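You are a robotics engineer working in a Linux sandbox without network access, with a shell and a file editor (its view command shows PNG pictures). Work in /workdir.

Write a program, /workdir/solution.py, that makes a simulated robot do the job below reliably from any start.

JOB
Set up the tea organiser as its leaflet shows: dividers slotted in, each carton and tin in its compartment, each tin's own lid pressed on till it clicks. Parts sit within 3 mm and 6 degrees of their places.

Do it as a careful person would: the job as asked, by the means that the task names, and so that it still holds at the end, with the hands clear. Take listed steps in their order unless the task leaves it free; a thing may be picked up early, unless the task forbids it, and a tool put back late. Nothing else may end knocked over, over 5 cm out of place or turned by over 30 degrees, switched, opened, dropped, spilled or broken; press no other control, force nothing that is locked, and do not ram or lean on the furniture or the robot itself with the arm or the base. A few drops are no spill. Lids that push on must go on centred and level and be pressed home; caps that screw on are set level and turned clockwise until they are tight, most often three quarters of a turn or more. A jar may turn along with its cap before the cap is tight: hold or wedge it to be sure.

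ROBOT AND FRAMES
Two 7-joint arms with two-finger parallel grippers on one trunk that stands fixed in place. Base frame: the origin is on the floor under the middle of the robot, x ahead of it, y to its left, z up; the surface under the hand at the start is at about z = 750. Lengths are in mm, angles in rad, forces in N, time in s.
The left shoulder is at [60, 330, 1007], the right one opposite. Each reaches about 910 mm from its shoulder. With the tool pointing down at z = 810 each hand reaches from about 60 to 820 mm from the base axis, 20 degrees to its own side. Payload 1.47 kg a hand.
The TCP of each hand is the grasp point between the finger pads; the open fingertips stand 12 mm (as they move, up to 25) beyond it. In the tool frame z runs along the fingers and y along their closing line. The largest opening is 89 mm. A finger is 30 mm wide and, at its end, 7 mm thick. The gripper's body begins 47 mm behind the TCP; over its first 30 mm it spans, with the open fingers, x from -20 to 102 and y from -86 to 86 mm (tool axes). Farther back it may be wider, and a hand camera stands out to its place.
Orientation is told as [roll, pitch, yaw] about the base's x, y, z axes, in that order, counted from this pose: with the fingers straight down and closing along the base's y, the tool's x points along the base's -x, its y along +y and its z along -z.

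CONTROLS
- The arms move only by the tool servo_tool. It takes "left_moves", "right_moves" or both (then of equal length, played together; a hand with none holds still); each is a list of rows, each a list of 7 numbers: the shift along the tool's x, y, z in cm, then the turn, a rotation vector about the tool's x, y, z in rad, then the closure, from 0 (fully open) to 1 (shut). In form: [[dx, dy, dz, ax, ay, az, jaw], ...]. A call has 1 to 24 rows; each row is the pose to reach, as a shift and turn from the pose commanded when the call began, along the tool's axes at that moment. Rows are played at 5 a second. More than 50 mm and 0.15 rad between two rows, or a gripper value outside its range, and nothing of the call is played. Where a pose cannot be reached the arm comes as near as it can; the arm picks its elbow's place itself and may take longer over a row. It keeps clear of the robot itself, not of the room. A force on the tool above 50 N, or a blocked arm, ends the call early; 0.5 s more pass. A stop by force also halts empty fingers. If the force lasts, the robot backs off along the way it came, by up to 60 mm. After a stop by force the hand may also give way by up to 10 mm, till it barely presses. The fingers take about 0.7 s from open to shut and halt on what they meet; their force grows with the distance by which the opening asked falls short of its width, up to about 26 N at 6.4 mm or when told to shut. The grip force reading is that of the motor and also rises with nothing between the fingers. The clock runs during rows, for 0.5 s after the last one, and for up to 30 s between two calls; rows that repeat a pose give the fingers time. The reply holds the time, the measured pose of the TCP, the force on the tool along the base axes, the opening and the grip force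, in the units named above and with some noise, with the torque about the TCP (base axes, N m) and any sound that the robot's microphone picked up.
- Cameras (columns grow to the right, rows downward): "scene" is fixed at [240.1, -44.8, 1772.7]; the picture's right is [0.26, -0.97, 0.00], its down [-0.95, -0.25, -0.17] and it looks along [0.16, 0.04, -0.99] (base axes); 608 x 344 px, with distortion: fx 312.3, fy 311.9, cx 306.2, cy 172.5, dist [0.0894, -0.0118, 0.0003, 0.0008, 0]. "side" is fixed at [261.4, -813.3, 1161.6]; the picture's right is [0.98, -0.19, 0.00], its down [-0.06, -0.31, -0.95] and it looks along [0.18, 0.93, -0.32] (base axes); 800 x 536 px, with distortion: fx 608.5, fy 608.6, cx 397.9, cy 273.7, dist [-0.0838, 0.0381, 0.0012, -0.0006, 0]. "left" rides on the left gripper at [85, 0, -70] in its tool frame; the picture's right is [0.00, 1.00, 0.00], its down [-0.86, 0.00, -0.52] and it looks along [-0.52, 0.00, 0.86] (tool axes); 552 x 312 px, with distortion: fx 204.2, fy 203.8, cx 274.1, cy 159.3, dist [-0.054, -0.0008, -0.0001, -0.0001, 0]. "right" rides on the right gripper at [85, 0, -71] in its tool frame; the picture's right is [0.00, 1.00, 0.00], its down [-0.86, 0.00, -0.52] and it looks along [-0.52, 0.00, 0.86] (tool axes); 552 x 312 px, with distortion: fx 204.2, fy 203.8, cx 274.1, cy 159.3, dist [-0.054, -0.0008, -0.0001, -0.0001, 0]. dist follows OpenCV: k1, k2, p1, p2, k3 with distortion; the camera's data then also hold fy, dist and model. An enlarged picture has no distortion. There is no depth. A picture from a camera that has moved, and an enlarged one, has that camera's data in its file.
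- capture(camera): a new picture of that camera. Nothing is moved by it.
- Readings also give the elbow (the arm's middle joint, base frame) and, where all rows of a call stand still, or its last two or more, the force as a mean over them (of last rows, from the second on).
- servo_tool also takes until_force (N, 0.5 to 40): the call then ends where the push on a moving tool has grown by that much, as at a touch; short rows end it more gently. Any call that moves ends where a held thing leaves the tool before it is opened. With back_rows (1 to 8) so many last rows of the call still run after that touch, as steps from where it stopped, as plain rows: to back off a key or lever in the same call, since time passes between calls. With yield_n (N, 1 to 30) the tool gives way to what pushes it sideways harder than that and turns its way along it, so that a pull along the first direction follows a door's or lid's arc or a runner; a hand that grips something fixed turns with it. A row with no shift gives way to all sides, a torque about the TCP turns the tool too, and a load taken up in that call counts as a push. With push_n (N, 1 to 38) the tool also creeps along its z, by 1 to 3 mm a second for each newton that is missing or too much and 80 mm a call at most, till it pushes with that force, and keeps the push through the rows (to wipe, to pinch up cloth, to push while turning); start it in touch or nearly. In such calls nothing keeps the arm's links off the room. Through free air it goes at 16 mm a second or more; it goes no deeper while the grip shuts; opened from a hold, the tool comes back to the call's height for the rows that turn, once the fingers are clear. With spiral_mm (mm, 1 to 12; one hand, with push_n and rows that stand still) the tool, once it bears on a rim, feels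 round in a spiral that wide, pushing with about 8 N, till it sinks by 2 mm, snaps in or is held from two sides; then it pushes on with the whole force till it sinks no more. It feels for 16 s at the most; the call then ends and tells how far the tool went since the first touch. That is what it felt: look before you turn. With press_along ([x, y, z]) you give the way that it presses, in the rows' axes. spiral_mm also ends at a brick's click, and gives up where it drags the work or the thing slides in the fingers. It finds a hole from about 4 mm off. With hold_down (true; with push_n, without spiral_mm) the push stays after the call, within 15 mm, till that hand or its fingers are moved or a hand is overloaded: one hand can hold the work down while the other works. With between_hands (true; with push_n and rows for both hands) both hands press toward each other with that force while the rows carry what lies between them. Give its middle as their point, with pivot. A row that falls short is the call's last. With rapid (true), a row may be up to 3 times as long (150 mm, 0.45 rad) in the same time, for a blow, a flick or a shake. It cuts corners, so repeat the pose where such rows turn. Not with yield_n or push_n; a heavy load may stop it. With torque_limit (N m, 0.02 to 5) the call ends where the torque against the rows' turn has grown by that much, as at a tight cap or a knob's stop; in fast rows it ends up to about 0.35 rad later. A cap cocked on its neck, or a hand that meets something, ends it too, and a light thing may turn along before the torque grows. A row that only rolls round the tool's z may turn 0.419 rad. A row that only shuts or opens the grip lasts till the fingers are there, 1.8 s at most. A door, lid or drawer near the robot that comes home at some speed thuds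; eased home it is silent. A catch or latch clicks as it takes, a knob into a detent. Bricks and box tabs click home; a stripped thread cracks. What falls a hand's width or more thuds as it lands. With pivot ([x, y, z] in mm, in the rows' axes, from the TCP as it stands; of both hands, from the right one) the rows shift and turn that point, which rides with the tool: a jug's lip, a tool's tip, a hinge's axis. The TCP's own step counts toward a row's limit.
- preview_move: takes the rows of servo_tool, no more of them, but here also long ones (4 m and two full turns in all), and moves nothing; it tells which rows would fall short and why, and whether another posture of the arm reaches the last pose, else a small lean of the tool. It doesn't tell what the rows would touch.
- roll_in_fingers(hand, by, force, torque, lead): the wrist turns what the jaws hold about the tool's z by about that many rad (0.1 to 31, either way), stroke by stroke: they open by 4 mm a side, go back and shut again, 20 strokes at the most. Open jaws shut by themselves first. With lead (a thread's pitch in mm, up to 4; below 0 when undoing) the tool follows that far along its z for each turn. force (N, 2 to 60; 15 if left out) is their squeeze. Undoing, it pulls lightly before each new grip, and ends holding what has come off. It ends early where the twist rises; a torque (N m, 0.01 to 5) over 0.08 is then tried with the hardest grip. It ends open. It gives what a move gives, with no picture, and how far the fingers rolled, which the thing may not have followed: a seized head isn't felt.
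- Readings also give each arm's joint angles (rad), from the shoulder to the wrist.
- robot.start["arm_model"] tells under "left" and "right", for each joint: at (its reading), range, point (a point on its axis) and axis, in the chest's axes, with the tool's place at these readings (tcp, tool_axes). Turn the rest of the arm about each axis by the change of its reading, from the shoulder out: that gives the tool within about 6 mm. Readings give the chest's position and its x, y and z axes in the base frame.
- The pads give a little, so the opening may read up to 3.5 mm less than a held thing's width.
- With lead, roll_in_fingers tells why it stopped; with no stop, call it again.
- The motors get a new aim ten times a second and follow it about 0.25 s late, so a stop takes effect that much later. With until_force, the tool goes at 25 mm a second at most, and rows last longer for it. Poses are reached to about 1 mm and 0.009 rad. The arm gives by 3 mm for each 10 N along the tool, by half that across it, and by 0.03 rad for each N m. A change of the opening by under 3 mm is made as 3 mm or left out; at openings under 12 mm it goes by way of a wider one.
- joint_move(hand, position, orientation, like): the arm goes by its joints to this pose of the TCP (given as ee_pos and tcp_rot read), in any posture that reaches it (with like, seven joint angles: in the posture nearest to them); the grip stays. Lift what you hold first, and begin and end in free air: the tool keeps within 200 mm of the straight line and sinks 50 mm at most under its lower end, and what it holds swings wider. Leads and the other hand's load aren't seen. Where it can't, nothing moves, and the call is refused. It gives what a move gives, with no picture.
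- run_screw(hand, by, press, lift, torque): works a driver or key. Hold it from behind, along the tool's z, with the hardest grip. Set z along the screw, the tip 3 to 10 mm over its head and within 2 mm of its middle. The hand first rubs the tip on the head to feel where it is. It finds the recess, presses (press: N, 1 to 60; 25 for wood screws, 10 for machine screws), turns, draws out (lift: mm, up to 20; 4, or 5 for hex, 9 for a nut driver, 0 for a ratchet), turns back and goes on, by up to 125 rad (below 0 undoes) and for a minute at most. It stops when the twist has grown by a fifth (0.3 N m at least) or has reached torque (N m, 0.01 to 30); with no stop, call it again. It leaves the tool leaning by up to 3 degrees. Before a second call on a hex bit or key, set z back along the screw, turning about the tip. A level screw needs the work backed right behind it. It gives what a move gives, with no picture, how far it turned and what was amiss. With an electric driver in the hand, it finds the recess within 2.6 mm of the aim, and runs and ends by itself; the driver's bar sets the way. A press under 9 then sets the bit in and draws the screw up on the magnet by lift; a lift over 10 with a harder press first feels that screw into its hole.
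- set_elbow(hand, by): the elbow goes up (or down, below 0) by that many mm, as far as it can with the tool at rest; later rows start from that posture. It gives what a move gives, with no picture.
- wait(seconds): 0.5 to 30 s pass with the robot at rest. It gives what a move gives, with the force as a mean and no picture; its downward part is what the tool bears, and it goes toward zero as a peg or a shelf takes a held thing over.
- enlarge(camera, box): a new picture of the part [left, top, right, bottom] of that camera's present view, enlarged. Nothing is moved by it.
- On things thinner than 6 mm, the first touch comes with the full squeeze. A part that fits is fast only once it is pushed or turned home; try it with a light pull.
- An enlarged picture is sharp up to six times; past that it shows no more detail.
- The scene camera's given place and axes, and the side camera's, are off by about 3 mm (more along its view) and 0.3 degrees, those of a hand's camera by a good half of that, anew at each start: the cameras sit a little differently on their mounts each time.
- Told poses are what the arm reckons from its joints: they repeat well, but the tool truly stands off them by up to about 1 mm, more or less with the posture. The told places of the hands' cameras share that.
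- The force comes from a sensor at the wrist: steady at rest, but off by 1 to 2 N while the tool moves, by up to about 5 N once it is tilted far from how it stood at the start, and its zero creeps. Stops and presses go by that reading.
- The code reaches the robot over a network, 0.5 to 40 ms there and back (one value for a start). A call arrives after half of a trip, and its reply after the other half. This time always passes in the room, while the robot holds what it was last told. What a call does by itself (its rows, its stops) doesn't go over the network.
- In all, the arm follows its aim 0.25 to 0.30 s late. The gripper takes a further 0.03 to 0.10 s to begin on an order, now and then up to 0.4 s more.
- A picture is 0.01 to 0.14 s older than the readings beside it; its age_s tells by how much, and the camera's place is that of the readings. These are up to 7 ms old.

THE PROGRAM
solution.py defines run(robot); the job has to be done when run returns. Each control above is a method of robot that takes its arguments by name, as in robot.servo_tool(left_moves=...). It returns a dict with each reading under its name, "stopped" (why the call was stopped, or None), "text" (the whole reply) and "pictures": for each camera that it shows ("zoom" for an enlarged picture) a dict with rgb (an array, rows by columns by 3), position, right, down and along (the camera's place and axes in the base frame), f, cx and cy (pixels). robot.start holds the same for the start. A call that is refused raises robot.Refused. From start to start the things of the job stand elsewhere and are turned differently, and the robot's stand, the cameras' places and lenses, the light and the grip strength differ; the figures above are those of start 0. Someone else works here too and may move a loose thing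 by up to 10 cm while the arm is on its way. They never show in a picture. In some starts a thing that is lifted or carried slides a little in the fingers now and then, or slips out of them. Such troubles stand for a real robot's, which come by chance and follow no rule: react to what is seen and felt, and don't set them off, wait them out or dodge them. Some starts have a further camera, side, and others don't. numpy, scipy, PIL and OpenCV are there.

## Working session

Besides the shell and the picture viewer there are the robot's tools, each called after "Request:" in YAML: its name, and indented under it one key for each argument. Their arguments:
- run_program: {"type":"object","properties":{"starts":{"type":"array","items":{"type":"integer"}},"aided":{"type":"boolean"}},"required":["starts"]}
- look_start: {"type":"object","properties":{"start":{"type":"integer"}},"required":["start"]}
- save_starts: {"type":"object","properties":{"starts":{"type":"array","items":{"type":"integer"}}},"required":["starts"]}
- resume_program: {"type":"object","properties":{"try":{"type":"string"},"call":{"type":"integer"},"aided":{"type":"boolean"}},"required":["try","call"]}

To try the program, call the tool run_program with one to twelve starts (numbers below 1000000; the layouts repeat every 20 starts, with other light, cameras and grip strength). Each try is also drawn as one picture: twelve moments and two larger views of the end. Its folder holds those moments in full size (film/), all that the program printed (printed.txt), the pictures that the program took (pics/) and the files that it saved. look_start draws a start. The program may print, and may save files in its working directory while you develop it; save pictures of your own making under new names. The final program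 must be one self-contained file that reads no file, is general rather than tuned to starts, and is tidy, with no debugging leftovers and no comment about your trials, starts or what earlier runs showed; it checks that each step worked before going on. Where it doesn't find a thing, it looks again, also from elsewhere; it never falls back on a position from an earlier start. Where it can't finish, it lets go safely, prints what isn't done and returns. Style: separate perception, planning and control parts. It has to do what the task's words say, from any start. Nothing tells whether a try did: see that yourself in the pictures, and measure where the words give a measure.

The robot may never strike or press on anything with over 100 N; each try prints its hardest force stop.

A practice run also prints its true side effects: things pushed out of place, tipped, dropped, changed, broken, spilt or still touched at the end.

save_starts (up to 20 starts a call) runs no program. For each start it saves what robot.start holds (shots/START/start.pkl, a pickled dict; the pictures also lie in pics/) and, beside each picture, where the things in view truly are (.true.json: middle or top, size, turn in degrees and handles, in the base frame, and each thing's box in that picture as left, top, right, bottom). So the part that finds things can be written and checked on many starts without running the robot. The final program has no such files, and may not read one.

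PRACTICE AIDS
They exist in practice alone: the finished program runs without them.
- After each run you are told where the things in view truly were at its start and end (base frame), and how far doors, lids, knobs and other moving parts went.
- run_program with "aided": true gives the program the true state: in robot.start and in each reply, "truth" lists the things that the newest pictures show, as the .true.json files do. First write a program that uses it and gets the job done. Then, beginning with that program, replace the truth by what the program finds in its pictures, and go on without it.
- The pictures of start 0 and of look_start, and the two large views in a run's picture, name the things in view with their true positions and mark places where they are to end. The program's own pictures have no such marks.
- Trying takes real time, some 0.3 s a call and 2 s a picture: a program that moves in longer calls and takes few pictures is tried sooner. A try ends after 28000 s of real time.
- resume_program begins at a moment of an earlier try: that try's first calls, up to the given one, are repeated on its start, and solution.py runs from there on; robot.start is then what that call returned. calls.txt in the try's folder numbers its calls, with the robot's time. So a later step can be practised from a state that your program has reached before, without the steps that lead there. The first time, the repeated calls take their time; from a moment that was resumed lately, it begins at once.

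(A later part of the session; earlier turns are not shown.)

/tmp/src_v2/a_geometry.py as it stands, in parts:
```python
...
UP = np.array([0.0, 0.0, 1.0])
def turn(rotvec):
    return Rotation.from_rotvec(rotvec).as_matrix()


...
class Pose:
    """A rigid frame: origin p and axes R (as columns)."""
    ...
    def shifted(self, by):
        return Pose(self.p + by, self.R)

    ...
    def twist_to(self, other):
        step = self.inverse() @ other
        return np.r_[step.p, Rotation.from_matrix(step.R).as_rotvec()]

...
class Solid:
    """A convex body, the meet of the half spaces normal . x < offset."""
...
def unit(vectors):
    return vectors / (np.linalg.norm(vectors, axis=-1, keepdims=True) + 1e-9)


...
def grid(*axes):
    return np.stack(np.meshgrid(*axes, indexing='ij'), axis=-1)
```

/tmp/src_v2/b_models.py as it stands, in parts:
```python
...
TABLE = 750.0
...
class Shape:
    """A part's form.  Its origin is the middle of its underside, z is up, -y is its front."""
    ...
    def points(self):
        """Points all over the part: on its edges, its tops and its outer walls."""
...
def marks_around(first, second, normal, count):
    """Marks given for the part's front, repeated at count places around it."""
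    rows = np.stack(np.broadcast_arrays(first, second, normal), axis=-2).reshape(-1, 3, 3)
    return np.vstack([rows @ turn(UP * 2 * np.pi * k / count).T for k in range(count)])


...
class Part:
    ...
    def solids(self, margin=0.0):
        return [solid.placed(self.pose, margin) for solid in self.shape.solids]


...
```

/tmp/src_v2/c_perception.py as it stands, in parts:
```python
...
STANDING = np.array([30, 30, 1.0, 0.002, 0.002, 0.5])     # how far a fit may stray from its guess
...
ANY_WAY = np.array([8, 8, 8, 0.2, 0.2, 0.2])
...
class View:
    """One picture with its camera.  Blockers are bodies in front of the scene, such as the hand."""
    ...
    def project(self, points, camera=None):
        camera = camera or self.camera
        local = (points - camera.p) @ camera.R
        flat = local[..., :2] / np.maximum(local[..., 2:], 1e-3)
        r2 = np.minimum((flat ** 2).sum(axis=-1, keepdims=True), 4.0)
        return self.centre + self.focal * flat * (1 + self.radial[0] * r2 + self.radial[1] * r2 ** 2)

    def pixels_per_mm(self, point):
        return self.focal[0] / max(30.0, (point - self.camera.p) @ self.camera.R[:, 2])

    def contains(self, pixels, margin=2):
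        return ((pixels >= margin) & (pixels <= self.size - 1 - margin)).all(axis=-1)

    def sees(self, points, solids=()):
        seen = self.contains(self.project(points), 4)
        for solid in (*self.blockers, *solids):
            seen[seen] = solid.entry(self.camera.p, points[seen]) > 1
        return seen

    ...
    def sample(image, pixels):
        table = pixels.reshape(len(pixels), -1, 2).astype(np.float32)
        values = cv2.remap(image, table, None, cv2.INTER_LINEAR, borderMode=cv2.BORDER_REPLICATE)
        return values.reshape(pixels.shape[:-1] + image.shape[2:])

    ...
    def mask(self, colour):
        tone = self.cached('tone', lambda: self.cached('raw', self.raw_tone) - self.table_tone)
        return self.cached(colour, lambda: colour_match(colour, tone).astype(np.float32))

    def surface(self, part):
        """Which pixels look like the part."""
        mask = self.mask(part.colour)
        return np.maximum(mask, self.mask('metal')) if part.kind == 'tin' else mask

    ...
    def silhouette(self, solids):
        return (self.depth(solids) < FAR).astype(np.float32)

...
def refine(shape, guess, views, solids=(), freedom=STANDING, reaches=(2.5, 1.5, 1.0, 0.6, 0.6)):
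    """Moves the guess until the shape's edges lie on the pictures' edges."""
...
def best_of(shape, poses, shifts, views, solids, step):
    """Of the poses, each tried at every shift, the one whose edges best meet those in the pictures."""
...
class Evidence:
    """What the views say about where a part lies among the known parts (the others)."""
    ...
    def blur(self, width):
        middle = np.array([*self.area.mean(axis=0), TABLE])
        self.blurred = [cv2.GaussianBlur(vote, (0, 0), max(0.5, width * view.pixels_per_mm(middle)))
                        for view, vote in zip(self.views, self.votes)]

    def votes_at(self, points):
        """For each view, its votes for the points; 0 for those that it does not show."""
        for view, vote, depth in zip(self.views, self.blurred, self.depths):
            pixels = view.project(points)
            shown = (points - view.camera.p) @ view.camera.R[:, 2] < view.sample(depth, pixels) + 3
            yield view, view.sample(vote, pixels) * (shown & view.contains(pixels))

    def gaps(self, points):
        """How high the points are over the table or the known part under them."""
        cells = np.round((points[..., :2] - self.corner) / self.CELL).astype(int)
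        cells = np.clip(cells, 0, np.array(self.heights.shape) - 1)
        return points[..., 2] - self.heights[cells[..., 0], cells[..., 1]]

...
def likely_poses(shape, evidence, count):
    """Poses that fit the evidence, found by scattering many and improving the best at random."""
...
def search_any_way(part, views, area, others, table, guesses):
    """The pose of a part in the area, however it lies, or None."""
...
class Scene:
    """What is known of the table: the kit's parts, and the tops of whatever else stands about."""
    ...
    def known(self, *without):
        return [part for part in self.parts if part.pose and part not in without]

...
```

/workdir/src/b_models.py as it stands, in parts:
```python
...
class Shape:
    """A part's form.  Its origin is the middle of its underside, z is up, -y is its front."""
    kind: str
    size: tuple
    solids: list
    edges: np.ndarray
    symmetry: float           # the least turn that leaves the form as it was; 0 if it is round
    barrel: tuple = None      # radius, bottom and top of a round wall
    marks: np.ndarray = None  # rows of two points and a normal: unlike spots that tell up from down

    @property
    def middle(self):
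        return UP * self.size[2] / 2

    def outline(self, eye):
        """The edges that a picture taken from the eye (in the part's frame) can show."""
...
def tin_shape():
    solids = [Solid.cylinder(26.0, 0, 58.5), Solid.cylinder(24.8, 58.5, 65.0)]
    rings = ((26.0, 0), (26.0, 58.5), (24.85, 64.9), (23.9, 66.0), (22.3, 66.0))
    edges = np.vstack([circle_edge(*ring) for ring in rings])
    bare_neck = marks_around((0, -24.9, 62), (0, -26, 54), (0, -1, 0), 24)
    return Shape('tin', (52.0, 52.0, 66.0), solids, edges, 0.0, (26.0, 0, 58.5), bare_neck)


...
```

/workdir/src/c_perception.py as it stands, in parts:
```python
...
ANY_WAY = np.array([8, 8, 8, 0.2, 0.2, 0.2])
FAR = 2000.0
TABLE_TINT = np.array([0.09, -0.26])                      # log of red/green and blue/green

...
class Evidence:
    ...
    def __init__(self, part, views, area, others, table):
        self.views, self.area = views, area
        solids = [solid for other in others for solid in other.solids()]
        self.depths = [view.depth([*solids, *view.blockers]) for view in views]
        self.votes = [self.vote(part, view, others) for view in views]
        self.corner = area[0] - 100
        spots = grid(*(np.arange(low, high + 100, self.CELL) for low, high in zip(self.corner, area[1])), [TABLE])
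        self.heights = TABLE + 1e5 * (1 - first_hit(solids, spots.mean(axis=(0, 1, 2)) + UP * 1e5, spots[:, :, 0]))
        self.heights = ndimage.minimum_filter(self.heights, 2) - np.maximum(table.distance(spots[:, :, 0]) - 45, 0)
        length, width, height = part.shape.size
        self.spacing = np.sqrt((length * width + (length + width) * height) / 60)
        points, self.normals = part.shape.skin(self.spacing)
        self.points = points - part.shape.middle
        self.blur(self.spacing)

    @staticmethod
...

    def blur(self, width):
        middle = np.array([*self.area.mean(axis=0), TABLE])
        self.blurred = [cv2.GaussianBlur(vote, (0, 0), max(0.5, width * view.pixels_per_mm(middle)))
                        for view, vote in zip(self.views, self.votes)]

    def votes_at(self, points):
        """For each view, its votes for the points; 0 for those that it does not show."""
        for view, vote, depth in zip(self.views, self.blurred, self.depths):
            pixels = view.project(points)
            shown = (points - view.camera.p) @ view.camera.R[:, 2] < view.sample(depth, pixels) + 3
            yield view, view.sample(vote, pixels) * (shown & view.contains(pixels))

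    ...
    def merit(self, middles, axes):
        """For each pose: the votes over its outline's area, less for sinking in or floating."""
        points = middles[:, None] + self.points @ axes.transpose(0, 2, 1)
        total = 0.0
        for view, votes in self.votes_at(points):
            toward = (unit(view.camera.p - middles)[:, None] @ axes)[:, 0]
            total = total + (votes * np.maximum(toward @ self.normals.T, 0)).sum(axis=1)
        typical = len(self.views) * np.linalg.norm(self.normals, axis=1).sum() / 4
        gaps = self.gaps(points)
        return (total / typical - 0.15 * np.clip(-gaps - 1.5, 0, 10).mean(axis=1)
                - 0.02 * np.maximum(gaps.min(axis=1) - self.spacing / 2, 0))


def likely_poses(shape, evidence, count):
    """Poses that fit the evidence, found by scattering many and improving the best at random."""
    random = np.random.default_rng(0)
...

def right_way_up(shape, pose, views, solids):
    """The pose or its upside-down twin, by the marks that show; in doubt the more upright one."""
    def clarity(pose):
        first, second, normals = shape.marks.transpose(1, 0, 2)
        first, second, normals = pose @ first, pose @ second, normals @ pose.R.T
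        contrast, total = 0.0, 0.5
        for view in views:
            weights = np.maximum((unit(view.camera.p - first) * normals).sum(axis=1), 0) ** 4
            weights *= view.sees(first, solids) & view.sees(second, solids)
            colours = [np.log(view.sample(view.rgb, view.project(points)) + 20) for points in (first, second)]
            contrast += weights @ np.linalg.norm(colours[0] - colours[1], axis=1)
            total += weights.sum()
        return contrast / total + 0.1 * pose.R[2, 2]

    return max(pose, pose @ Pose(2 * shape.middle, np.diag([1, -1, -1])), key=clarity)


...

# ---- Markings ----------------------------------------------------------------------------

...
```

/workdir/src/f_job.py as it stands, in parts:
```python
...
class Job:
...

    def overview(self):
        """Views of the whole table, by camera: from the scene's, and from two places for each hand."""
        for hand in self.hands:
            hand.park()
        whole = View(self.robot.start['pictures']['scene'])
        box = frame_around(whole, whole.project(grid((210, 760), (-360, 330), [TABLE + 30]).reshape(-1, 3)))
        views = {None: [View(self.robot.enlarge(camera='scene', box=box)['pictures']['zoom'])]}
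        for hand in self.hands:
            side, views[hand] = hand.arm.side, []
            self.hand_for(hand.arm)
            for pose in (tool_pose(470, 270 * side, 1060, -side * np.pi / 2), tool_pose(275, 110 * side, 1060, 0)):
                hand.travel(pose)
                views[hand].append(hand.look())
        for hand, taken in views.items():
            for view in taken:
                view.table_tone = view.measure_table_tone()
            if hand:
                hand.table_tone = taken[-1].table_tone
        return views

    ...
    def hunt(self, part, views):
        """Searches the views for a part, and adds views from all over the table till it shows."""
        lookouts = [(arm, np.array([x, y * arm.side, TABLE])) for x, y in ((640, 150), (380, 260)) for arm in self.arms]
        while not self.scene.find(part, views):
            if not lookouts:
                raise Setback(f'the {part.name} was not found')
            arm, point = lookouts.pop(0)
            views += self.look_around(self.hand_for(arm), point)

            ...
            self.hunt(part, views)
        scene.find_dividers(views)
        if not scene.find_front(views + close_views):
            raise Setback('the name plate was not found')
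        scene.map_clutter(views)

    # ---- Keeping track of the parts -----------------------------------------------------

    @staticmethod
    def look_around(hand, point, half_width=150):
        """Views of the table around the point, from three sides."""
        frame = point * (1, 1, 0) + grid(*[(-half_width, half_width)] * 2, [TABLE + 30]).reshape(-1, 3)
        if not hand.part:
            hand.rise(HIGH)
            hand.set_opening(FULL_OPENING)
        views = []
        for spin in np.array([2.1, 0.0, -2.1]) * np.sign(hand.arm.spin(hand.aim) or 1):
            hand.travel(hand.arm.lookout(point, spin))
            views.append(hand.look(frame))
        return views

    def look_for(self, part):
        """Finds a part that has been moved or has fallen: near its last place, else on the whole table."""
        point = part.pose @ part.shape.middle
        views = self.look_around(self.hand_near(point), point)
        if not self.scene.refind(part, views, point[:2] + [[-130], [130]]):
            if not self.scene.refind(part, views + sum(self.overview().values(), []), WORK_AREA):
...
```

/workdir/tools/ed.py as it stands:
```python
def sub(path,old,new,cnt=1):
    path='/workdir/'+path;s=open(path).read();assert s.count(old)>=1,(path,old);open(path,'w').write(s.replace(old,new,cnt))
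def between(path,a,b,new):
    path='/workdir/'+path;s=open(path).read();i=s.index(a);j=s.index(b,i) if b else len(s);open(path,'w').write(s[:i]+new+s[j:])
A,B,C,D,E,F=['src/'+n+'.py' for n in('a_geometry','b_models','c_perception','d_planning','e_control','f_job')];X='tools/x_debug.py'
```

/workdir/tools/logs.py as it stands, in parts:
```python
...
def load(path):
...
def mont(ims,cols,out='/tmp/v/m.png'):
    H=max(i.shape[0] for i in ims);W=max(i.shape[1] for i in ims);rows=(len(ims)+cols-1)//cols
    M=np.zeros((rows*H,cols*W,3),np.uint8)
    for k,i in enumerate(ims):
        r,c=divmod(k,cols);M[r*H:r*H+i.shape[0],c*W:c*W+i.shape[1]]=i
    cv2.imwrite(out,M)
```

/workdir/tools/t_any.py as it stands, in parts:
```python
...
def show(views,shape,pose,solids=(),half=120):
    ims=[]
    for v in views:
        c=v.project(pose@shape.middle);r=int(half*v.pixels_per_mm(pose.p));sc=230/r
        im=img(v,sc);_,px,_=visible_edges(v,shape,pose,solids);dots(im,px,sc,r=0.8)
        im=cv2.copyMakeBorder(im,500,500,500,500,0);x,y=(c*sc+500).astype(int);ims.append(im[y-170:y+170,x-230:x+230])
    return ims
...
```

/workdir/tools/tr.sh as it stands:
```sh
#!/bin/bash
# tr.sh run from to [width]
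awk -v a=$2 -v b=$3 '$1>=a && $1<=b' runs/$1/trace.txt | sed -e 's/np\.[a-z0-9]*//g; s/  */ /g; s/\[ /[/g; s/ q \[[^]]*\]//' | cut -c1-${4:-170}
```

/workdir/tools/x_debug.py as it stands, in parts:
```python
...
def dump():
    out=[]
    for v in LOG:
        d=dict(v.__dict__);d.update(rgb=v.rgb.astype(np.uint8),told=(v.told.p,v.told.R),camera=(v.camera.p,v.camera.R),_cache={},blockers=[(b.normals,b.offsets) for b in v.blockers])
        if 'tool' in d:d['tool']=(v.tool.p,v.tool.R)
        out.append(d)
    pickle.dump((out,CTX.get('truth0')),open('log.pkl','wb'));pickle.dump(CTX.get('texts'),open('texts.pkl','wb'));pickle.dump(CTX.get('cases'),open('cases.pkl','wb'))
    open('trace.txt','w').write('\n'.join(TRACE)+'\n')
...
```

```bash
cd /workdir && cat tools/t_any.py; ls runs/*/cases.pkl | wc -l; nproc; tools/tr.sh 026_start0 343 343 200 | grep REFIND; tools/tr.sh 026_start2 376 380 150 | grep " s "
```

```text
import sys,time;sys.path.insert(0,'/workdir/tools')
from logs import *
def scene_from_truth(T,skip=None):
    """parts at their true (level) poses"""
    S=Scene();out=[]
    for t in T:
        n=t['name']
        if t is skip: continue
        if n=='tea organiser': p=S.organiser
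        elif n=='divider stand': p=S.stand
        elif n=='long divider': p=S.of_kind('divider')[0]
        elif n=='short divider': p=[q for q in S.of_kind('divider')[1:] if q.pose is None][0]
        else:
            c=[q for q in S.parts[5:] if q.name.split()[0] in n and n.endswith(q.kind)]
            if not c: continue
            p=c[0]
        p.pose=tpose(t)
    return S
def show(views,shape,pose,solids=(),half=120):
    ims=[]
    for v in views:
        c=v.project(pose@shape.middle);r=int(half*v.pixels_per_mm(pose.p));sc=230/r
        im=img(v,sc);_,px,_=visible_edges(v,shape,pose,solids);dots(im,px,sc,r=0.8)
        im=cv2.copyMakeBorder(im,500,500,500,500,0);x,y=(c*sc+500).astype(int);ims.append(im[y-170:y+170,x-230:x+230])
    return ims
if __name__=='__main__':
    ims=[]
    for d,calls in (('022_start9',(86,88)),('022_start12',(115,117))):
        V,T=load(f'runs/{d}/log.pkl');vs=[v for v in V if v.call in calls]
        Tn=vs[-1].truth
        T2={t['name']+str(i):t for i,t in enumerate(Tn)}
        sh=[t for t in Tn if t['name']=='short divider'];print([(t['centre'],t['yaw'],t['tilt']) for t in sh])
        lost=min(sh,key=lambda t:np.linalg.norm(np.array(t['centre'][:2])-th(Tn,'divider stand')['centre'][:2]+0*1)) if '12' in d else max(sh,key=lambda t:0)
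        for lost in sh:
            if np.linalg.norm(np.array(lost['centre'][:2])-th(Tn,'divider stand')['centre'][:2])>80: continue
            S=scene_from_truth(Tn,lost);part=[q for q in S.of_kind('divider') if q.pose is None][0]
            S.find_table([v for v in V if v.table_tone is not None and v.call<14]);t0=time.time();c=np.array(lost['centre'][:2])+(20,-15)
            fit=search_any_way(part,vs,c+[[-130],[130]],S.known(),S.table)
            print(d,lost['centre'],lost['yaw'],'->',fit and (fit.pose@part.shape.middle,np.degrees(fit.pose.yaw),fit.pose.R[2],fit.support,fit.count),'%.1fs'%(time.time()-t0))
            if fit: ims+=show(vs,part.shape,fit.pose,S.solids())
    mont(ims,2)
11
2
343 t0 REFIND green tin(310.7 -69.4 793.0|-83.9 t96.6) True in None 4s err [-0.2 -1. -1.8] true [314.0, -101.0, 791.0] -176.0 90
376 t727 s l 2 {'until_force': 4.0} [423.1, -76.4, 865.3] [0.183, -0.021, 0.794] w 61.9 F [0.6, -0.3, -0.3] [0.03, 0.11, 0.01] 
377 t730 s l 2 {'until_force': 4.0} [418.0, -69.9, 821.4] [0.183, -0.021, 0.794] w 61.9 F [0.8, -0.4, 0.0] [0.03, 0.13, 0.01] 
378 t731 s l 2 [418.0, -69.7, 822.6] [0.18, -0.021, 0.794] w 54.7 F [0.7, -0.6, 2.4] [0.02, 0.11, 0.0] 
379 t732 s l 2 [418.1, -69.5, 821.5] [0.18, -0.021, 0.794] w 61.7 F [0.8, -0.3, 0.2] [0.01, 0.12, 0.01] 
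380 t734 s l 3 [423.2, -76.0, 866.0] [0.183, -0.023, 0.794] w 61.7 F [0.9, -0.7, -0.1] [0.09, 0.16, 0.01] 
```

```bash
cd /workdir && cat > tools/t_cases.py <<'E'
import sys,time,glob;sys.path.insert(0,'/workdir/tools')
from t_any import *
def truth_of(T,part,near):
    w=part.name.split();ts=[t for t in T or [] if (part.kind=='divider' and ' '.join(w[-2:]) in t['name']) or (part.kind!='divider' and w[0] in t['name'] and t['name'].endswith(w[-1]))]
    return min(ts,key=lambda t:np.linalg.norm(t['centre']-near)) if ts else None
def collect():
    out=[]
    for f in sorted(glob.glob('/workdir/runs/*/cases.pkl')):
        cs=pickle.load(open(f,'rb'))
        if not cs: continue
        L,_=pickle.load(open(f.replace('cases','log'),'rb'))
        for c in cs:
            if c['part'] in('organiser','stand') or not c['truth']: continue
            c['views']=[d for d in L if d['call'] in c['calls'] and d['tag'] in('look_around','overview')];c['id']=f.split('/')[-2]+':%d'%max(c['calls']);out.append(c)
    pickle.dump(out,open('/tmp/cases.pkl','wb'));print(len(out))
def build(c):
    S=Scene();V=[]
    for p in S.parts: p.pose=c['poses'][p.name] and Pose(*c['poses'][p.name])
    by={p.name:p for p in S.parts}
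    for p in S.parts: p.holder=by.get(c['holders'][p.name])
    S.table=Solid(*c['table']);S.clutter=c['clutter']
    for d in c['views']:
        v=View.__new__(View);v.__dict__.update(d);v._cache={};v.told=Pose(*d['told']);v.camera=Pose(*d['camera']);v.rgb=d['rgb'].astype(np.float32);v.blockers=[Solid(*b) for b in d['blockers']];V.append(v)
    return S,by[c['part']],V
def solve(c):
    S,p,V=build(c);t0=time.time()
    pose=search_any_way(p,V,c['area'],S.known(p),S.table,[p.pose,p.home.pose@p.place])
    m=(pose or p.pose)@p.shape.middle;t=truth_of(c['truth'],p,m)
    inside=t and ((np.array(t['centre'][:2])>c['area'][0]-15)&(np.array(t['centre'][:2])<c['area'][1]+15)).all()
    if pose is None: return pose,not inside,'%s %s NONE inside=%s'%(c['id'],p.name,inside)
    if t is None: return pose,False,'%s %s no truth, found %s'%(c['id'],p.name,m.round(0))
    e=m-t['centre'];tilt=np.degrees(np.arccos(np.clip(pose.R[2,2],-1,1)))
    return pose,np.linalg.norm(e)<2.5 and abs(tilt-t['tilt'])<4,'%s %s err %s tilt %.0f/%d top %.0f yaw %d %.0fs'%(c['id'],p.name,e.round(1),tilt,t['tilt'],np.degrees(np.arctan2(pose.R[1,2],pose.R[0,2])),t['yaw'],time.time()-t0)
def cases(*keys): return [c for c in pickle.load(open('/tmp/cases.pkl','rb')) if not keys or any(k in c['id']+' '+c['part'] for k in keys)]
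def one(c): return solve(c)[1:]
if __name__=='__main__':
    if sys.argv[1:]==['collect']: collect();sys.exit()
    from multiprocessing import Pool
    allp='-a' in sys.argv;cs=cases(*[a for a in sys.argv[1:] if a!='-a']);R=Pool(2).map(one,cs,1)
    for ok,s in R:
        if allp or not ok: print('  ' if ok else 'XX',s)
    print(sum(ok for ok,_ in R),'of',len(R))
E
python3 tools/t_cases.py collect; cat > /tmp/s1.py <<'E'
import sys;sys.path.insert(0,'/workdir/tools')
from t_cases import *
ims=[]
for k in sys.argv[1:]:
    c=cases(k)[0];S,p,V=build(c);pose,ok,s=solve(c);print(s)
    ims+=show(V[:3],p.shape,pose,S.solids(p),70)
mont(ims,3)
E
python3 - <<'E'
import sys;sys.path.insert(0,'/workdir/tools')
from t_cases import *
print([t for t in cases('026_start0:343')[0]['truth'] if 'green tea' in t['name']])
E
python3 /tmp/s1.py 026_start0:343 026_start2:372 026_start1:362
```

```text
106
[{'name': 'green tea tin', 'centre': [314.0, -101.0, 791.0], 'size': [52.0, 52.0, 66.0], 'yaw': -176.0, 'tilt': 90, 'foot_top_z': [762.0, 820.0]}]
026_start0:343 green tin err [-0.2 -1.  -1.8] tilt 97/90 top -85 yaw -176 5s
026_start2:372 green tin err [-1.7  1.9 -0.8] tilt 5/0 top -48 yaw -67 5s
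026_start1:362 green tin err [-180.6   26.1    6.5] tilt 130/0 top 68 yaw 159 4s
```

View /tmp/v/m.png

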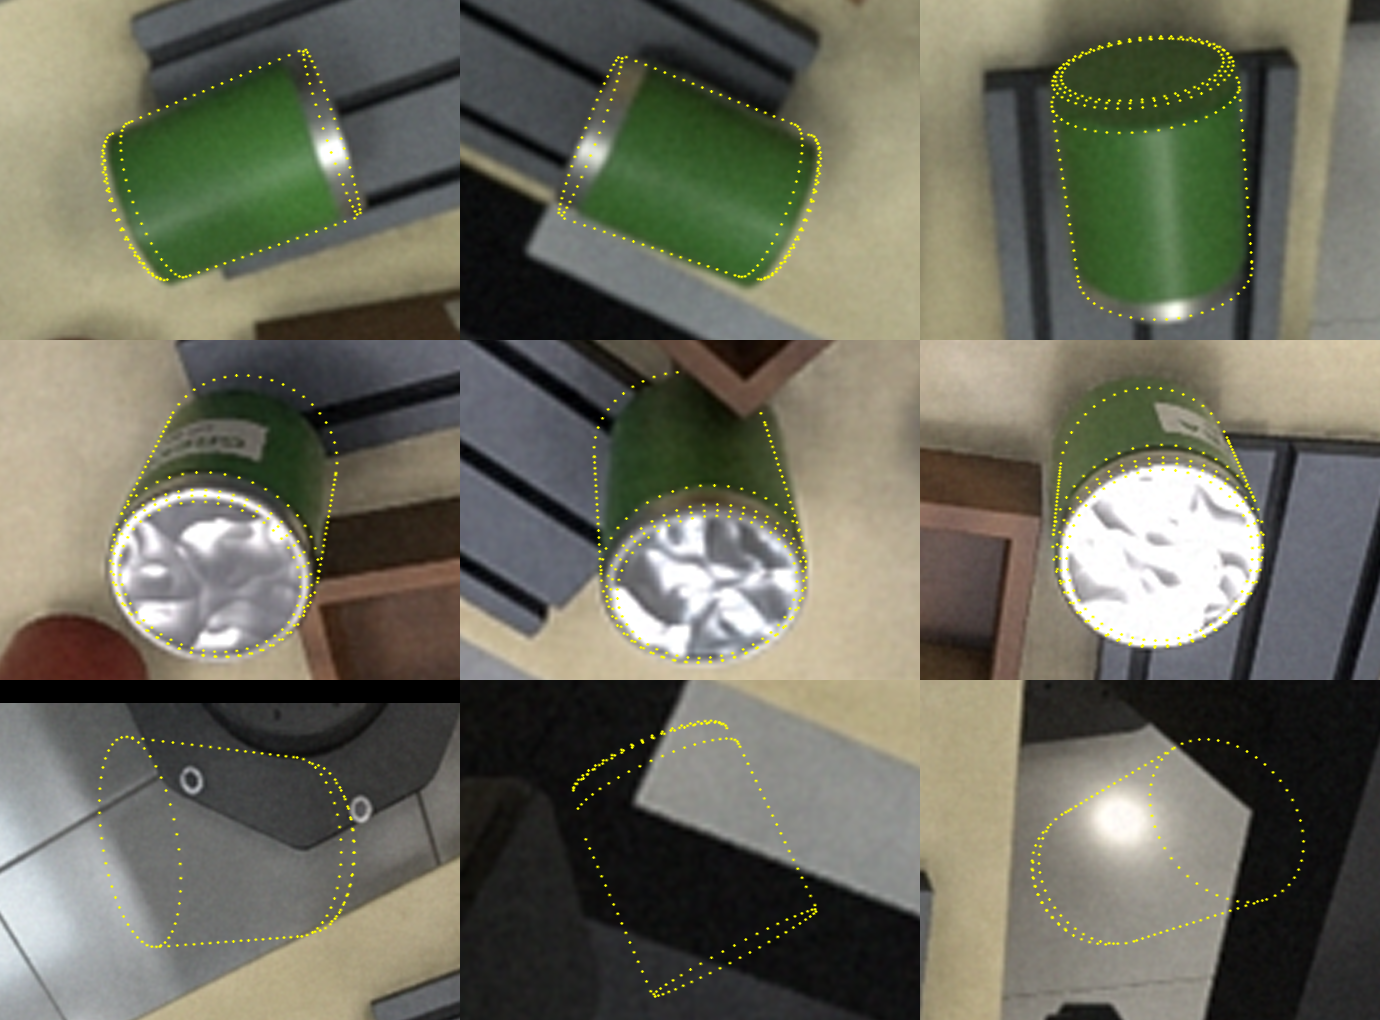

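```bash
cd /workdir && cp -r src /tmp/src_v3 && cat > /tmp/e2.py <<'E'
import sys;sys.path.insert(0,'/workdir/tools')
from ed import *
sub(B,'''    bare_neck = marks_around((0, -24.9, 62), (0, -26, 54), (0, -1, 0), 24)
    return Shape('tin', (52.0, 52.0, 66.0), solids, edges, 0.0, (26.0, 0, 58.5), bare_neck)''','''    return Shape('tin', (52.0, 52.0, 66.0), solids, edges, 0.0, (26.0, 0, 58.5))''')
sub(B,"barrel: tuple = None      # radius, bottom and top of a round wall","barrel: tuple = None      # radius, bottom and top of a round wall; what is above it is bare metal")
sub(C,'''        self.votes = [self.vote(part, view, others) for view in views]
''','''        top = Solid(np.vstack([table.normals, UP, -UP]), np.r_[table.offsets, TABLE, 1 - TABLE])
        colours = [part.colour, 'metal'] if part.shape.barrel else [part.colour]
        self.votes = [self.vote(view, colours, others, top) for view in views]
''')
sub(C,'''        self.points = points - part.shape.middle
        self.blur''','''        self.points = points - part.shape.middle
        self.bare = points[:, 2] > (part.shape.barrel[2] if part.shape.barrel else np.inf)
        self.blur''')
between(C,'''    @staticmethod
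    def vote(''','    def blur(','''    @staticmethod
    def vote(view, colours, others, top):
        """Per pixel and colour: 1 for that colour, -1 for the table or a known part, between for all else.
        Beyond the table's top, greys tell nothing: they are the floor's colours too."""
        explained = np.maximum(view.mask('table'), view.mask('mat'))
        for other in others:
            explained = np.maximum(explained, view.silhouette(other.solids()) * view.surface(other))
        masks = np.dstack([view.mask(colour) * (view.silhouette([top]) if colour in GREYS else 1) for colour in colours])
        return masks + (1 - masks) * -0.1 - 0.9 * explained[..., None]

''')
sub(C,"TABLE_TINT = ","GREYS = ('white', 'black', 'metal')\nTABLE_TINT = ")
sub(C,'''    def votes_at(self, points):
        """For each view, its votes for the points; 0 for those that it does not show."""''','''    def votes_at(self, points, bare=False):
        """For each view, its votes for the points, coloured or bare; 0 for those that it does not show."""''')
sub(C,'''            yield view, view.sample(vote, pixels) * (shown & view.contains(pixels))''','''            votes = view.sample(vote, pixels).reshape(*shown.shape, -1)
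            yield view, np.where(bare, votes[..., -1], votes[..., 0]) * (shown & view.contains(pixels))''')
sub(C,"self.votes_at(points):\n            toward","self.votes_at(points, self.bare):\n            toward")
sub(C,'''                - 0.02 * np.maximum(gaps.min(axis=1) - self.spacing / 2, 0))
''','''                - 0.02 * np.maximum(gaps.min(axis=1) - self.spacing / 2, 0))

    def merit_of(self, pose):
        return self.merit((pose @ self.shape.middle)[None], pose.R[None])[0]
''')
sub(C,"self.views, self.area = views, area","self.shape, self.views, self.area = part.shape, views, area")
between(C,'def right_way_up','# ---- Markings','''def mark_contrast(shape, pose, views, solids):
    """How clearly the shape's marks show where the pose puts them."""
    first, second, normals = shape.marks.transpose(1, 0, 2)
    first, second, normals = pose @ first, pose @ second, normals @ pose.R.T
    contrast, total = 0.0, 0.5
    for view in views:
        weights = np.maximum((unit(view.camera.p - first) * normals).sum(axis=1), 0) ** 4
        weights *= view.sees(first, solids) & view.sees(second, solids)
        colours = [np.log(view.sample(view.rgb, view.project(points)) + 20) for points in (first, second)]
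        contrast += weights @ np.linalg.norm(colours[0] - colours[1], axis=1)
        total += weights.sum()
    return contrast / total


def right_way_up(shape, pose, evidence, solids):
    """The pose or its upside-down twin, by what shows of the part; in doubt the more upright one."""
    twins = pose, pose @ Pose(2 * shape.middle, np.diag([1, -1, -1]))
    if shape.barrel:
        return max(twins, key=evidence.merit_of)
    return max(twins, key=lambda twin: mark_contrast(shape, twin, evidence.views, solids) + 0.1 * twin.R[2, 2])


def laid_flat(shape, pose):
    """The pose, turned the shortest way so that it lies on a face or on its round wall."""
    up = pose.R[2]
    face = max(np.eye(3) if shape.symmetry else (UP, unit(up * (1, 1, 0))), key=lambda face: abs(face @ up))
    hinge = np.cross(pose.R @ face * np.sign(face @ up), UP)
    axes = turn(unit(hinge) * np.arcsin(np.linalg.norm(hinge))) @ pose.R
    return Pose(pose @ shape.middle - axes @ shape.middle, axes)


def search_any_way(part, views, area, others, table, guesses):
    """The pose of a part in the area, however it lies, or None.  Lying flat is taken as likelier."""
    shape, evidence = part.shape, Evidence(part, views, area, others, table)
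    solids = [solid for other in others for solid in other.solids(-0.25)]
    coarse, fine = (5.0, 3.5, 2.5, 2.5), (2.5, 1.5, 1.0, 0.6, 0.6)
    options = []
    for pose in [*guesses, *likely_poses(shape, evidence, 5)]:
        pose = refine(shape, right_way_up(shape, pose, evidence, solids), views, solids, ANY_WAY, coarse).pose
        pose = right_way_up(shape, pose, evidence, solids)
        for start, freedom, odds in ((pose, ANY_WAY, 1.0), (laid_flat(shape, pose), FLAT, 1.1)):
            fit = refine(shape, start, views, solids, freedom, fine)
            options.append((odds * fit.support * evidence.merit_of(fit.pose), fit.pose))
    merit, pose = max(options, key=lambda option: option[0])
    search_any_way.merit = merit
    gap = (pose @ shape.edges[:, :3])[:, 2].min() - TABLE
    return pose.shifted(-UP * gap * (gap < 2.0)) if merit > 0.05 else None


''')
sub(C,"FAR = 2000.0","FLAT = np.array([8, 8, 8, 1e-4, 1e-4, 0.2])\nFAR = 2000.0")
sub('tools/t_cases.py',"%.0fs'%(c['id'],p.name,e.round(1),","%.0fs'%(c['id'],p.name+' m%.2f'%search_any_way.merit,e.round(1),")
sub('tools/t_cases.py',"'%s %s NONE inside=%s'%(c['id'],p.name,inside)","'%s %s NONE inside=%s m%.2f'%(c['id'],p.name,inside,search_any_way.merit)")
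E
python3 /tmp/e2.py; time python3 tools/t_cases.py -a > /tmp/all.txt; grep -E "XX|NONE|of" /tmp/all.txt; for k in divider carton "tin " lid; do echo $k $(grep "$k" /tmp/all.txt | grep -v XX | grep -v NONE | grep -o " m[0-9.]*" | sort | head -6); done
```

```text
   023_start9:466 blue lid NONE inside=False m0.00
XX 024_start0:64 long divider m0.14 err [ -1.8 -17.    3.6] tilt 11/11 top 80 yaw -97 10s
XX 024_start4:208 sweetener carton m0.59 err [-3.1  2.7  4. ] tilt 90/90 top 50 yaw 140 6s
XX 026_start1:378 green tin m0.05 err [-70.9 128.2   8.5] tilt 65/0 top -127 yaw 159 6s
XX 026_start1:393 green tin m0.07 err [-81.  115.1  19.4] tilt 34/0 top -146 yaw 159 4s
XX 026_start1:409 green tin m0.06 err [-73.6 110.1   7.5] tilt 69/0 top -142 yaw 159 6s
XX 026_start1:434 green tin m0.06 err [-69.1 126.2  11.9] tilt 58/0 top -106 yaw 159 5s
XX 026_start1:458 green tin m0.07 err [-67.8 120.6  13.8] tilt 60/0 top -113 yaw 159 6s
XX 026_start1:475 green tin m0.07 err [-74.6 134.2   7.6] tilt 62/0 top -139 yaw 159 6s
   026_start4:403 green tin NONE inside=False m-0.00
   026_start4:420 green tin NONE inside=False m0.00
   026_start4:435 green tin NONE inside=False m0.00
   026_start4:451 green tin NONE inside=False m0.00
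   026_start4:475 green tin NONE inside=False m0.00
   026_start4:490 green tin NONE inside=False m0.00
   026_start4:506 green tin NONE inside=False m0.00
   026_start4:523 green tin NONE inside=False m0.00
98 of 106
divider m0.17 m0.20 m0.29 m0.33 m0.33 m0.36
carton m0.41 m0.43 m0.46 m0.46 m0.47 m0.53
tin m0.34 m0.41 m0.44 m0.45 m0.45 m0.46
lid m0.74 m0.94 m0.96 m1.08 m1.10 m1.12
real	7m26.992s
user	14m17.585s
sys	0m22.923s
```

```bash
cd /workdir && grep -E "^(64|208) .*REFIND" runs/024_start[04]/trace.txt | cut -c1-190; sed -i 's/S.solids(p),70)/S.solids(p),max(70,p.shape.size[0]*0.7))/' /tmp/s1.py; python3 /tmp/s1.py 024_start0:64 024_start4:208
```

```text
runs/024_start0/trace.txt:64 t0 REFIND long divider(449.8 -32.6 774.9|82.7 t11.6) True in None 10s err [ 0.3 -0.  -0.5] true [450.0, -29.0, 793.0] -97.0 11
runs/024_start4/trace.txt:64 t0 REFIND long divider(393.3 -71.3 750.0|83.6 t0.0) True in None 10s err [ 0.3 -0.3  0. ] true [393.0, -71.0, 768.0] -96.0 0
runs/024_start4/trace.txt:208 t0 REFIND sweetener carton(327.9 162.7 779.8|-130.0 t89.6) True in None 5s err [-3.1  2.7  4. ] true [353.0, 186.0, 776.0] 140.0 90
024_start0:64 long divider m0.14 err [ -1.8 -17.    3.6] tilt 11/11 top 80 yaw -97 9s
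024_start4:208 sweetener carton m0.59 err [-3.1  2.7  4. ] tilt 90/90 top 50 yaw 140 5s
```

View /tmp/v/m.png

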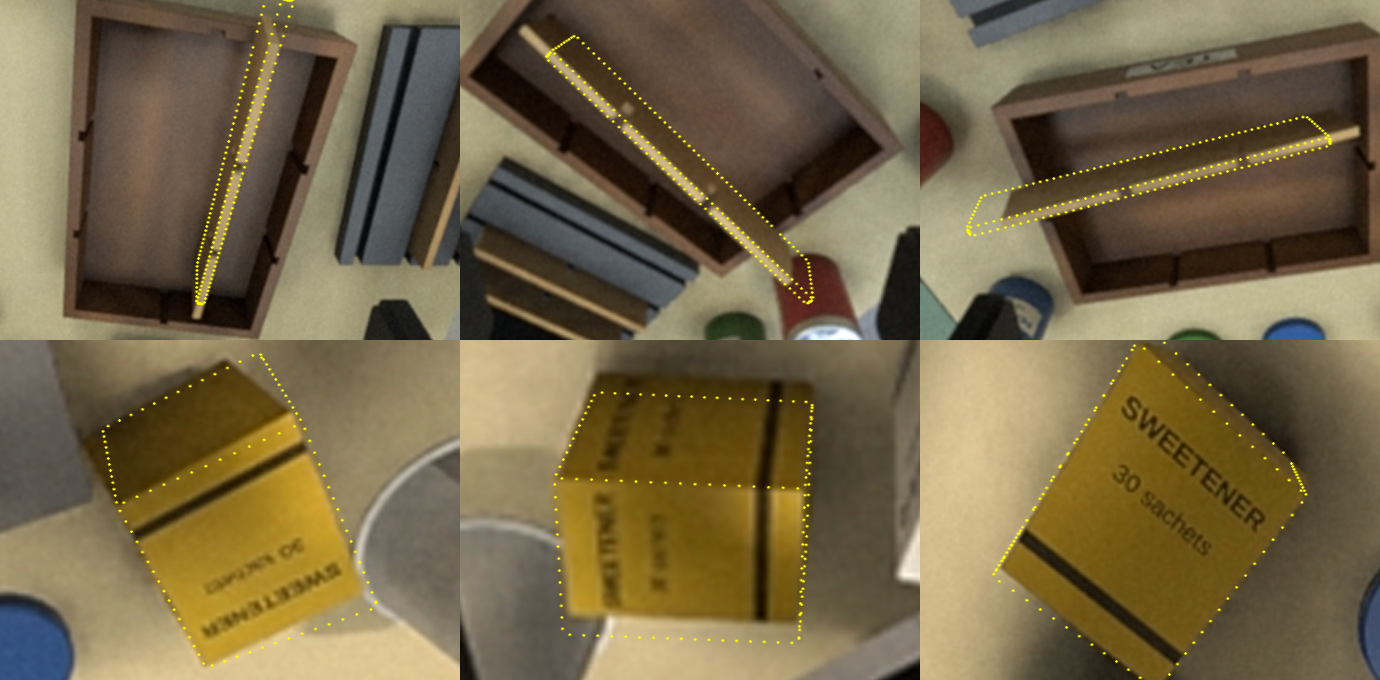

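```bash
cd /workdir && cat > /tmp/e3.py <<'E'
import sys;sys.path.insert(0,'/workdir/tools')
from ed import *
between(C,'def laid_flat','# ---- Markings','''def laid_flat(shape, pose, evidence):
    """The pose, turned the shortest way onto a face or its round wall, and set on what is just under it."""
    up = pose.R[2]
    face = max(np.eye(3) if shape.symmetry else (UP, unit(up * (1, 1, 0))), key=lambda face: abs(face @ up))
    hinge = np.cross(pose.R @ face * np.sign(face @ up), UP)
    axes = turn(unit(hinge) * np.arcsin(np.linalg.norm(hinge))) @ pose.R
    flat = Pose(pose @ shape.middle - axes @ shape.middle, axes)
    gap = evidence.gaps(flat @ shape.points).min()
    return flat.shifted(-UP * gap) if abs(gap) < 8 else flat


def search_any_way(part, views, area, others, table, guesses):
    """The pose of a part in the area, however it lies, or None.  Lying flat is taken as likelier."""
    shape, evidence = part.shape, Evidence(part, views, area, others, table)
    solids = [solid for other in others for solid in other.solids(-0.25)]
    spans = [np.arange(-reach, reach + 1, 2.0) for reach in (22 if shape.kind == 'divider' else 6, 6, 6)]
    offsets = grid(*spans).reshape(-1, 3)
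    options = []
    for pose in [*guesses, *likely_poses(shape, evidence, 5)]:
        pose = right_way_up(shape, pose, evidence, solids)
        pose = refine(shape, pose, views, solids, ANY_WAY, (5.0, 3.5, 2.5, 2.5)).pose
        shifted = right_way_up(shape, best_of(shape, [pose], offsets @ pose.R.T, views, solids, 2.0), evidence, solids)
        for start, freedom, odds in ((right_way_up(shape, pose, evidence, solids), ANY_WAY, 1.0),
                                     (shifted, ANY_WAY, 1.0), (laid_flat(shape, shifted, evidence), FLAT, 1.1)):
            fit = refine(shape, start, views, solids, freedom)
            options.append((odds * fit.support * evidence.merit_of(fit.pose), fit.pose))
    merit, pose = max(options, key=lambda option: option[0])
    search_any_way.merit = merit
    gap = (pose @ shape.points)[:, 2].min() - TABLE
    return pose.shifted(-UP * gap * (gap < 2.0)) if merit > 0.1 else None


''')
sub(C,"FLAT = np.array([8, 8, 8,","FLAT = np.array([8, 8, 1,")
E
python3 /tmp/e3.py; (time python3 tools/t_cases.py -a > /tmp/all.txt) 2>&1 | grep real; grep -E "XX|=True|of" /tmp/all.txt; for k in divider carton "tin " lid; do echo $k $(grep "$k" /tmp/all.txt | grep -v XX | grep -v NONE | grep -o " m[0-9.]*" | sort | head -6); done; grep "026_start0:343" /tmp/all.txt
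```

```text
real	8m16.868s
XX 024_start4:208 sweetener carton m0.59 err [-3.1  2.7  4. ] tilt 90/90 top 50 yaw 140 6s
105 of 106
divider m0.17 m0.20 m0.25 m0.29 m0.33 m0.33
carton m0.41 m0.43 m0.46 m0.46 m0.47 m0.53
tin m0.34 m0.42 m0.44 m0.45 m0.46 m0.47
lid m0.73 m0.94 m0.96 m1.09 m1.09 m1.12
   026_start0:343 green tin m0.75 err [-0.1  0.5 -1.2] tilt 90/90 top 94 yaw -176 6s
```

```bash
cd /workdir && cat > /tmp/s2.py <<'E'
import sys;sys.path.insert(0,'/workdir/tools')
from t_cases import *
c=cases('024_start4:208')[0];S,p,V=build(c);pose,ok,s=solve(c);print(s)
ev=Evidence(p,V,c['area'],S.known(p),S.table);ev.blur(2);solids=S.solids(p)
t=truth_of(c['truth'],p,pose.p);tp=pose.shifted(t['centre']-pose@p.shape.middle)
for q in(pose,tp,laid_flat(p.shape,pose,ev)):
    f=refine(p.shape,q,V,solids,FLAT);print(f.pose@p.shape.middle-t['centre'],f.support,f.count,ev.merit_of(f.pose),[round(refine(p.shape,f.pose,[v],solids,FLAT,(0.6,)).support,2) for v in V])
print([(v.call,v.hand) for v in V])
offs=grid(*[np.arange(-6,7,2.)]*3).reshape(-1,3);b=best_of(p.shape,[pose],offs@pose.R.T,V,solids,2.0);print(b@p.shape.middle-t['centre'])
E
python3 /tmp/s2.py
```

```text
024_start4:208 sweetener carton m0.59 err [-3.1  2.7  4. ] tilt 90/90 top 50 yaw 140 4s
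[-2.914  2.597  3.22 ] 0.7238372093023255 344 0.8402796760225669 [np.float64(0.52), np.float64(0.78), np.float64(0.84)]
[ 0.448 -0.441  0.238] 0.630057803468208 346 0.901283454095386 [np.float64(0.45), np.float64(0.88), np.float64(0.51)]
[-2.958  2.504 -0.537] 0.5285285285285285 333 0.9141980722013184 [np.float64(0.43), np.float64(0.57), np.float64(0.63)]
[(204, 'left'), (206, 'left'), (208, 'left')]
[-2.348  2.128 -2.203]
```

```bash
cd /workdir && cat >> /tmp/s2.py <<'E'
for v in V:
    b=best_of(p.shape,[tp],grid(*[np.arange(-8,8.1,1.)]*2,[0]).reshape(-1,3),[v],solids,1.0);f=refine(p.shape,b,[v],solids,STANDING*(1,1,.01,1,1,1));print(f.pose@p.shape.middle-t['centre'],round(f.support,2),v.tool.p,np.degrees(v.tool.yaw).round(),v.told.twist_to(v.camera)*[1,1,1,1e3,1e3,1e3],v.pixels_per_mm(tp.p).round(1))
mont(show(V,p.shape,tp,solids,70),3)
E
python3 /tmp/s2.py | tail -3; tools/tr.sh 024_start4 202 208 170 | grep " j "; grep -E "calibrate" runs/024_start4/trace.txt | cut -c1-200
```

```text
[-2.958  2.504 -0.537] 0.5285285285285285 333 0.9141980722013184 [np.float64(0.43), np.float64(0.57), np.float64(0.63)]
[(204, 'left'), (206, 'left'), (208, 'left')]
[-2.348  2.128 -2.203]
203 t369 j l 0 [346.8, 65.1, 968.7] [0.004, -0.002, 0.297] w 88.8 F [-0.1, -0.4, -0.6] [0.06, 0.02, -0.02] 
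205 t372 j l 0 [433.1, 54.5, 969.0] [0.002, 0.0, 2.506] w 88.8 F [0.0, -0.8, -0.5] [0.11, 0.05, -0.02] 
207 t375 j l 0 [398.5, 134.6, 968.6] [-0.002, 0.0, -1.565] w 88.8 F [0.2, 0.0, -0.4] [-0.01, 0.07, -0.03] 
27 t0 calibrate -> [-2.73  1.08 -0.29 -0.   -0.    0.  ] fit(502.8 -50.1 750.0|90.2 t0.1) s0.95 n1374
27 t0 calibrate left -> 
44 t0 calibrate -> [-0.96 -0.13 -0.1  -0.   -0.    0.  ] fit(503.1 -50.3 750.0|90.0 t0.1) s0.93 n1386
44 t0 calibrate right -> Traceback (most recent call last):
  File "/tmp/s2.py", line 11, in <module>
    b=best_of(p.shape,[tp],grid(*[np.arange(-8,8.1,1.)]*2,[0]).reshape(-1,3),[v],solids,1.0);f=refine(p.shape,b,[v],solids,STANDING*(1,1,.01,1,1,1));print(f.pose@p.shape.middle-t['centre'],round(f.support,2),v.tool.p,np.degrees(v.tool.yaw).round(),v.told.twist_to(v.camera)*[1,1,1,1e3,1e3,1e3],v.pixels_per_mm(tp.p).round(1))
                                                                                                                                                                                                                ^^^^^^^^
AttributeError: 'tuple' object has no attribute 'p'
```

View /tmp/v/m.png

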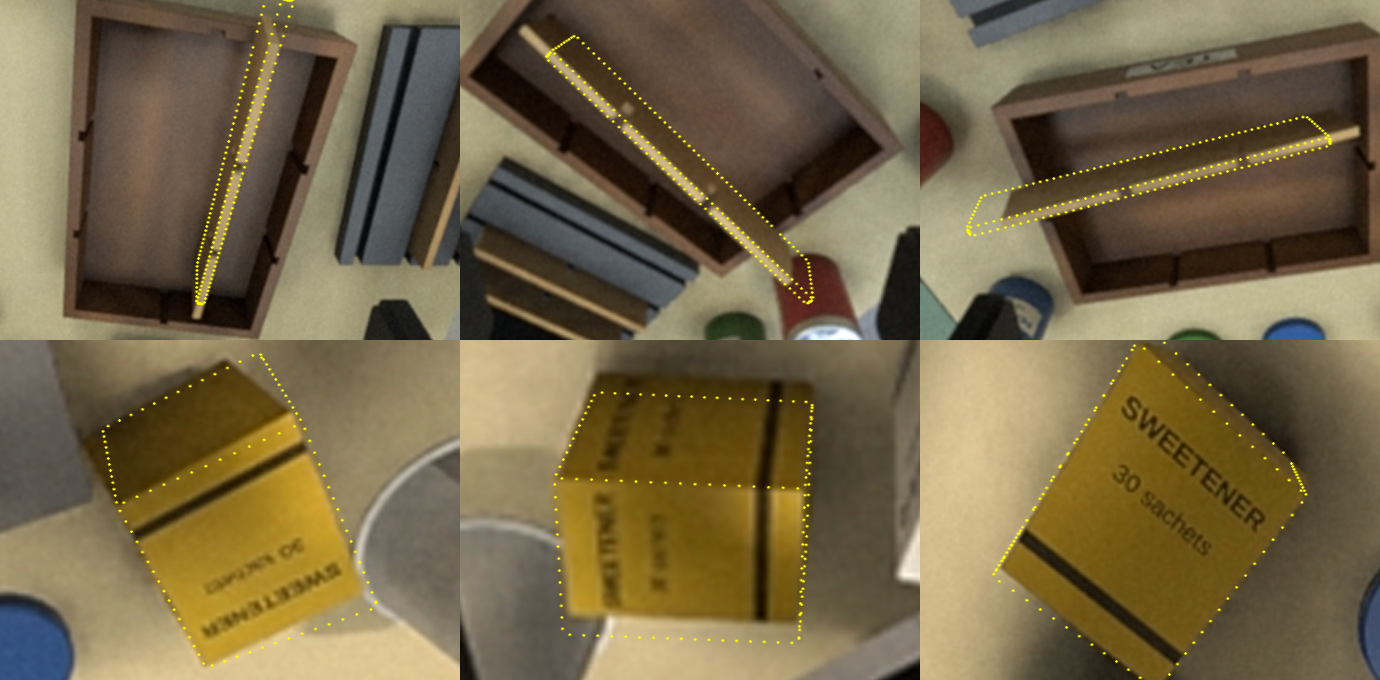

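```bash
cd /workdir && sed -i 's/v.tool.p,np.degrees(v.tool.yaw).round(),//' /tmp/s2.py && python3 /tmp/s2.py | tail -3
```

```text
[-2.79   2.249  0.001] 0.64 [-2.73   1.083 -0.29  -1.829 -0.605  1.281] 0.9
[ 0.434 -0.116  0.009] 0.88 [-2.73   1.083 -0.29  -1.829 -0.605  1.281] 0.7
[-3.324  2.692 -0.005] 0.87 [-2.73   1.083 -0.29  -1.829 -0.605  1.281] 1.2
```

View /tmp/v/m.png

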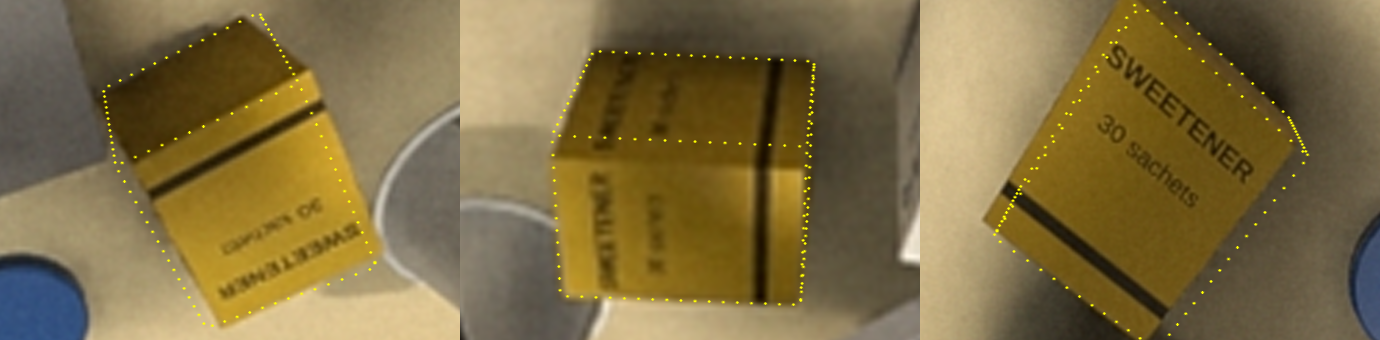

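```bash
cd /workdir && head -5 /tmp/s2.py > /tmp/s3.py && cat >> /tmp/s3.py <<'E'
for a in(-.14,.14):
    q=Pose(p.shape.middle);q=tp@Pose((0,0,0),turn(UP*a));f=refine(p.shape,q,V,solids,ANY_WAY);print(f.pose@p.shape.middle-t['centre'],f.support,f.pose.R[2],ev.merit_of(f.pose))
print(t)
E
python3 /tmp/s3.py
```

```text
024_start4:208 sweetener carton m0.59 err [-3.1  2.7  4. ] tilt 90/90 top 50 yaw 140 5s
[-0.276  0.169 -0.199] 0.9789156626506024 [1.    0.004 0.003] 0.9106824600164095
[-0.35   0.422  1.207] 0.5292553191489362 [ 0.953 -0.303  0.004] 0.8541704165072641
{'name': 'sweetener carton', 'centre': [353.0, 186.0, 776.0], 'size': [52.0, 52.0, 68.0], 'yaw': 140.0, 'tilt': 90, 'foot_top_z': [750.0, 802.0]}
```

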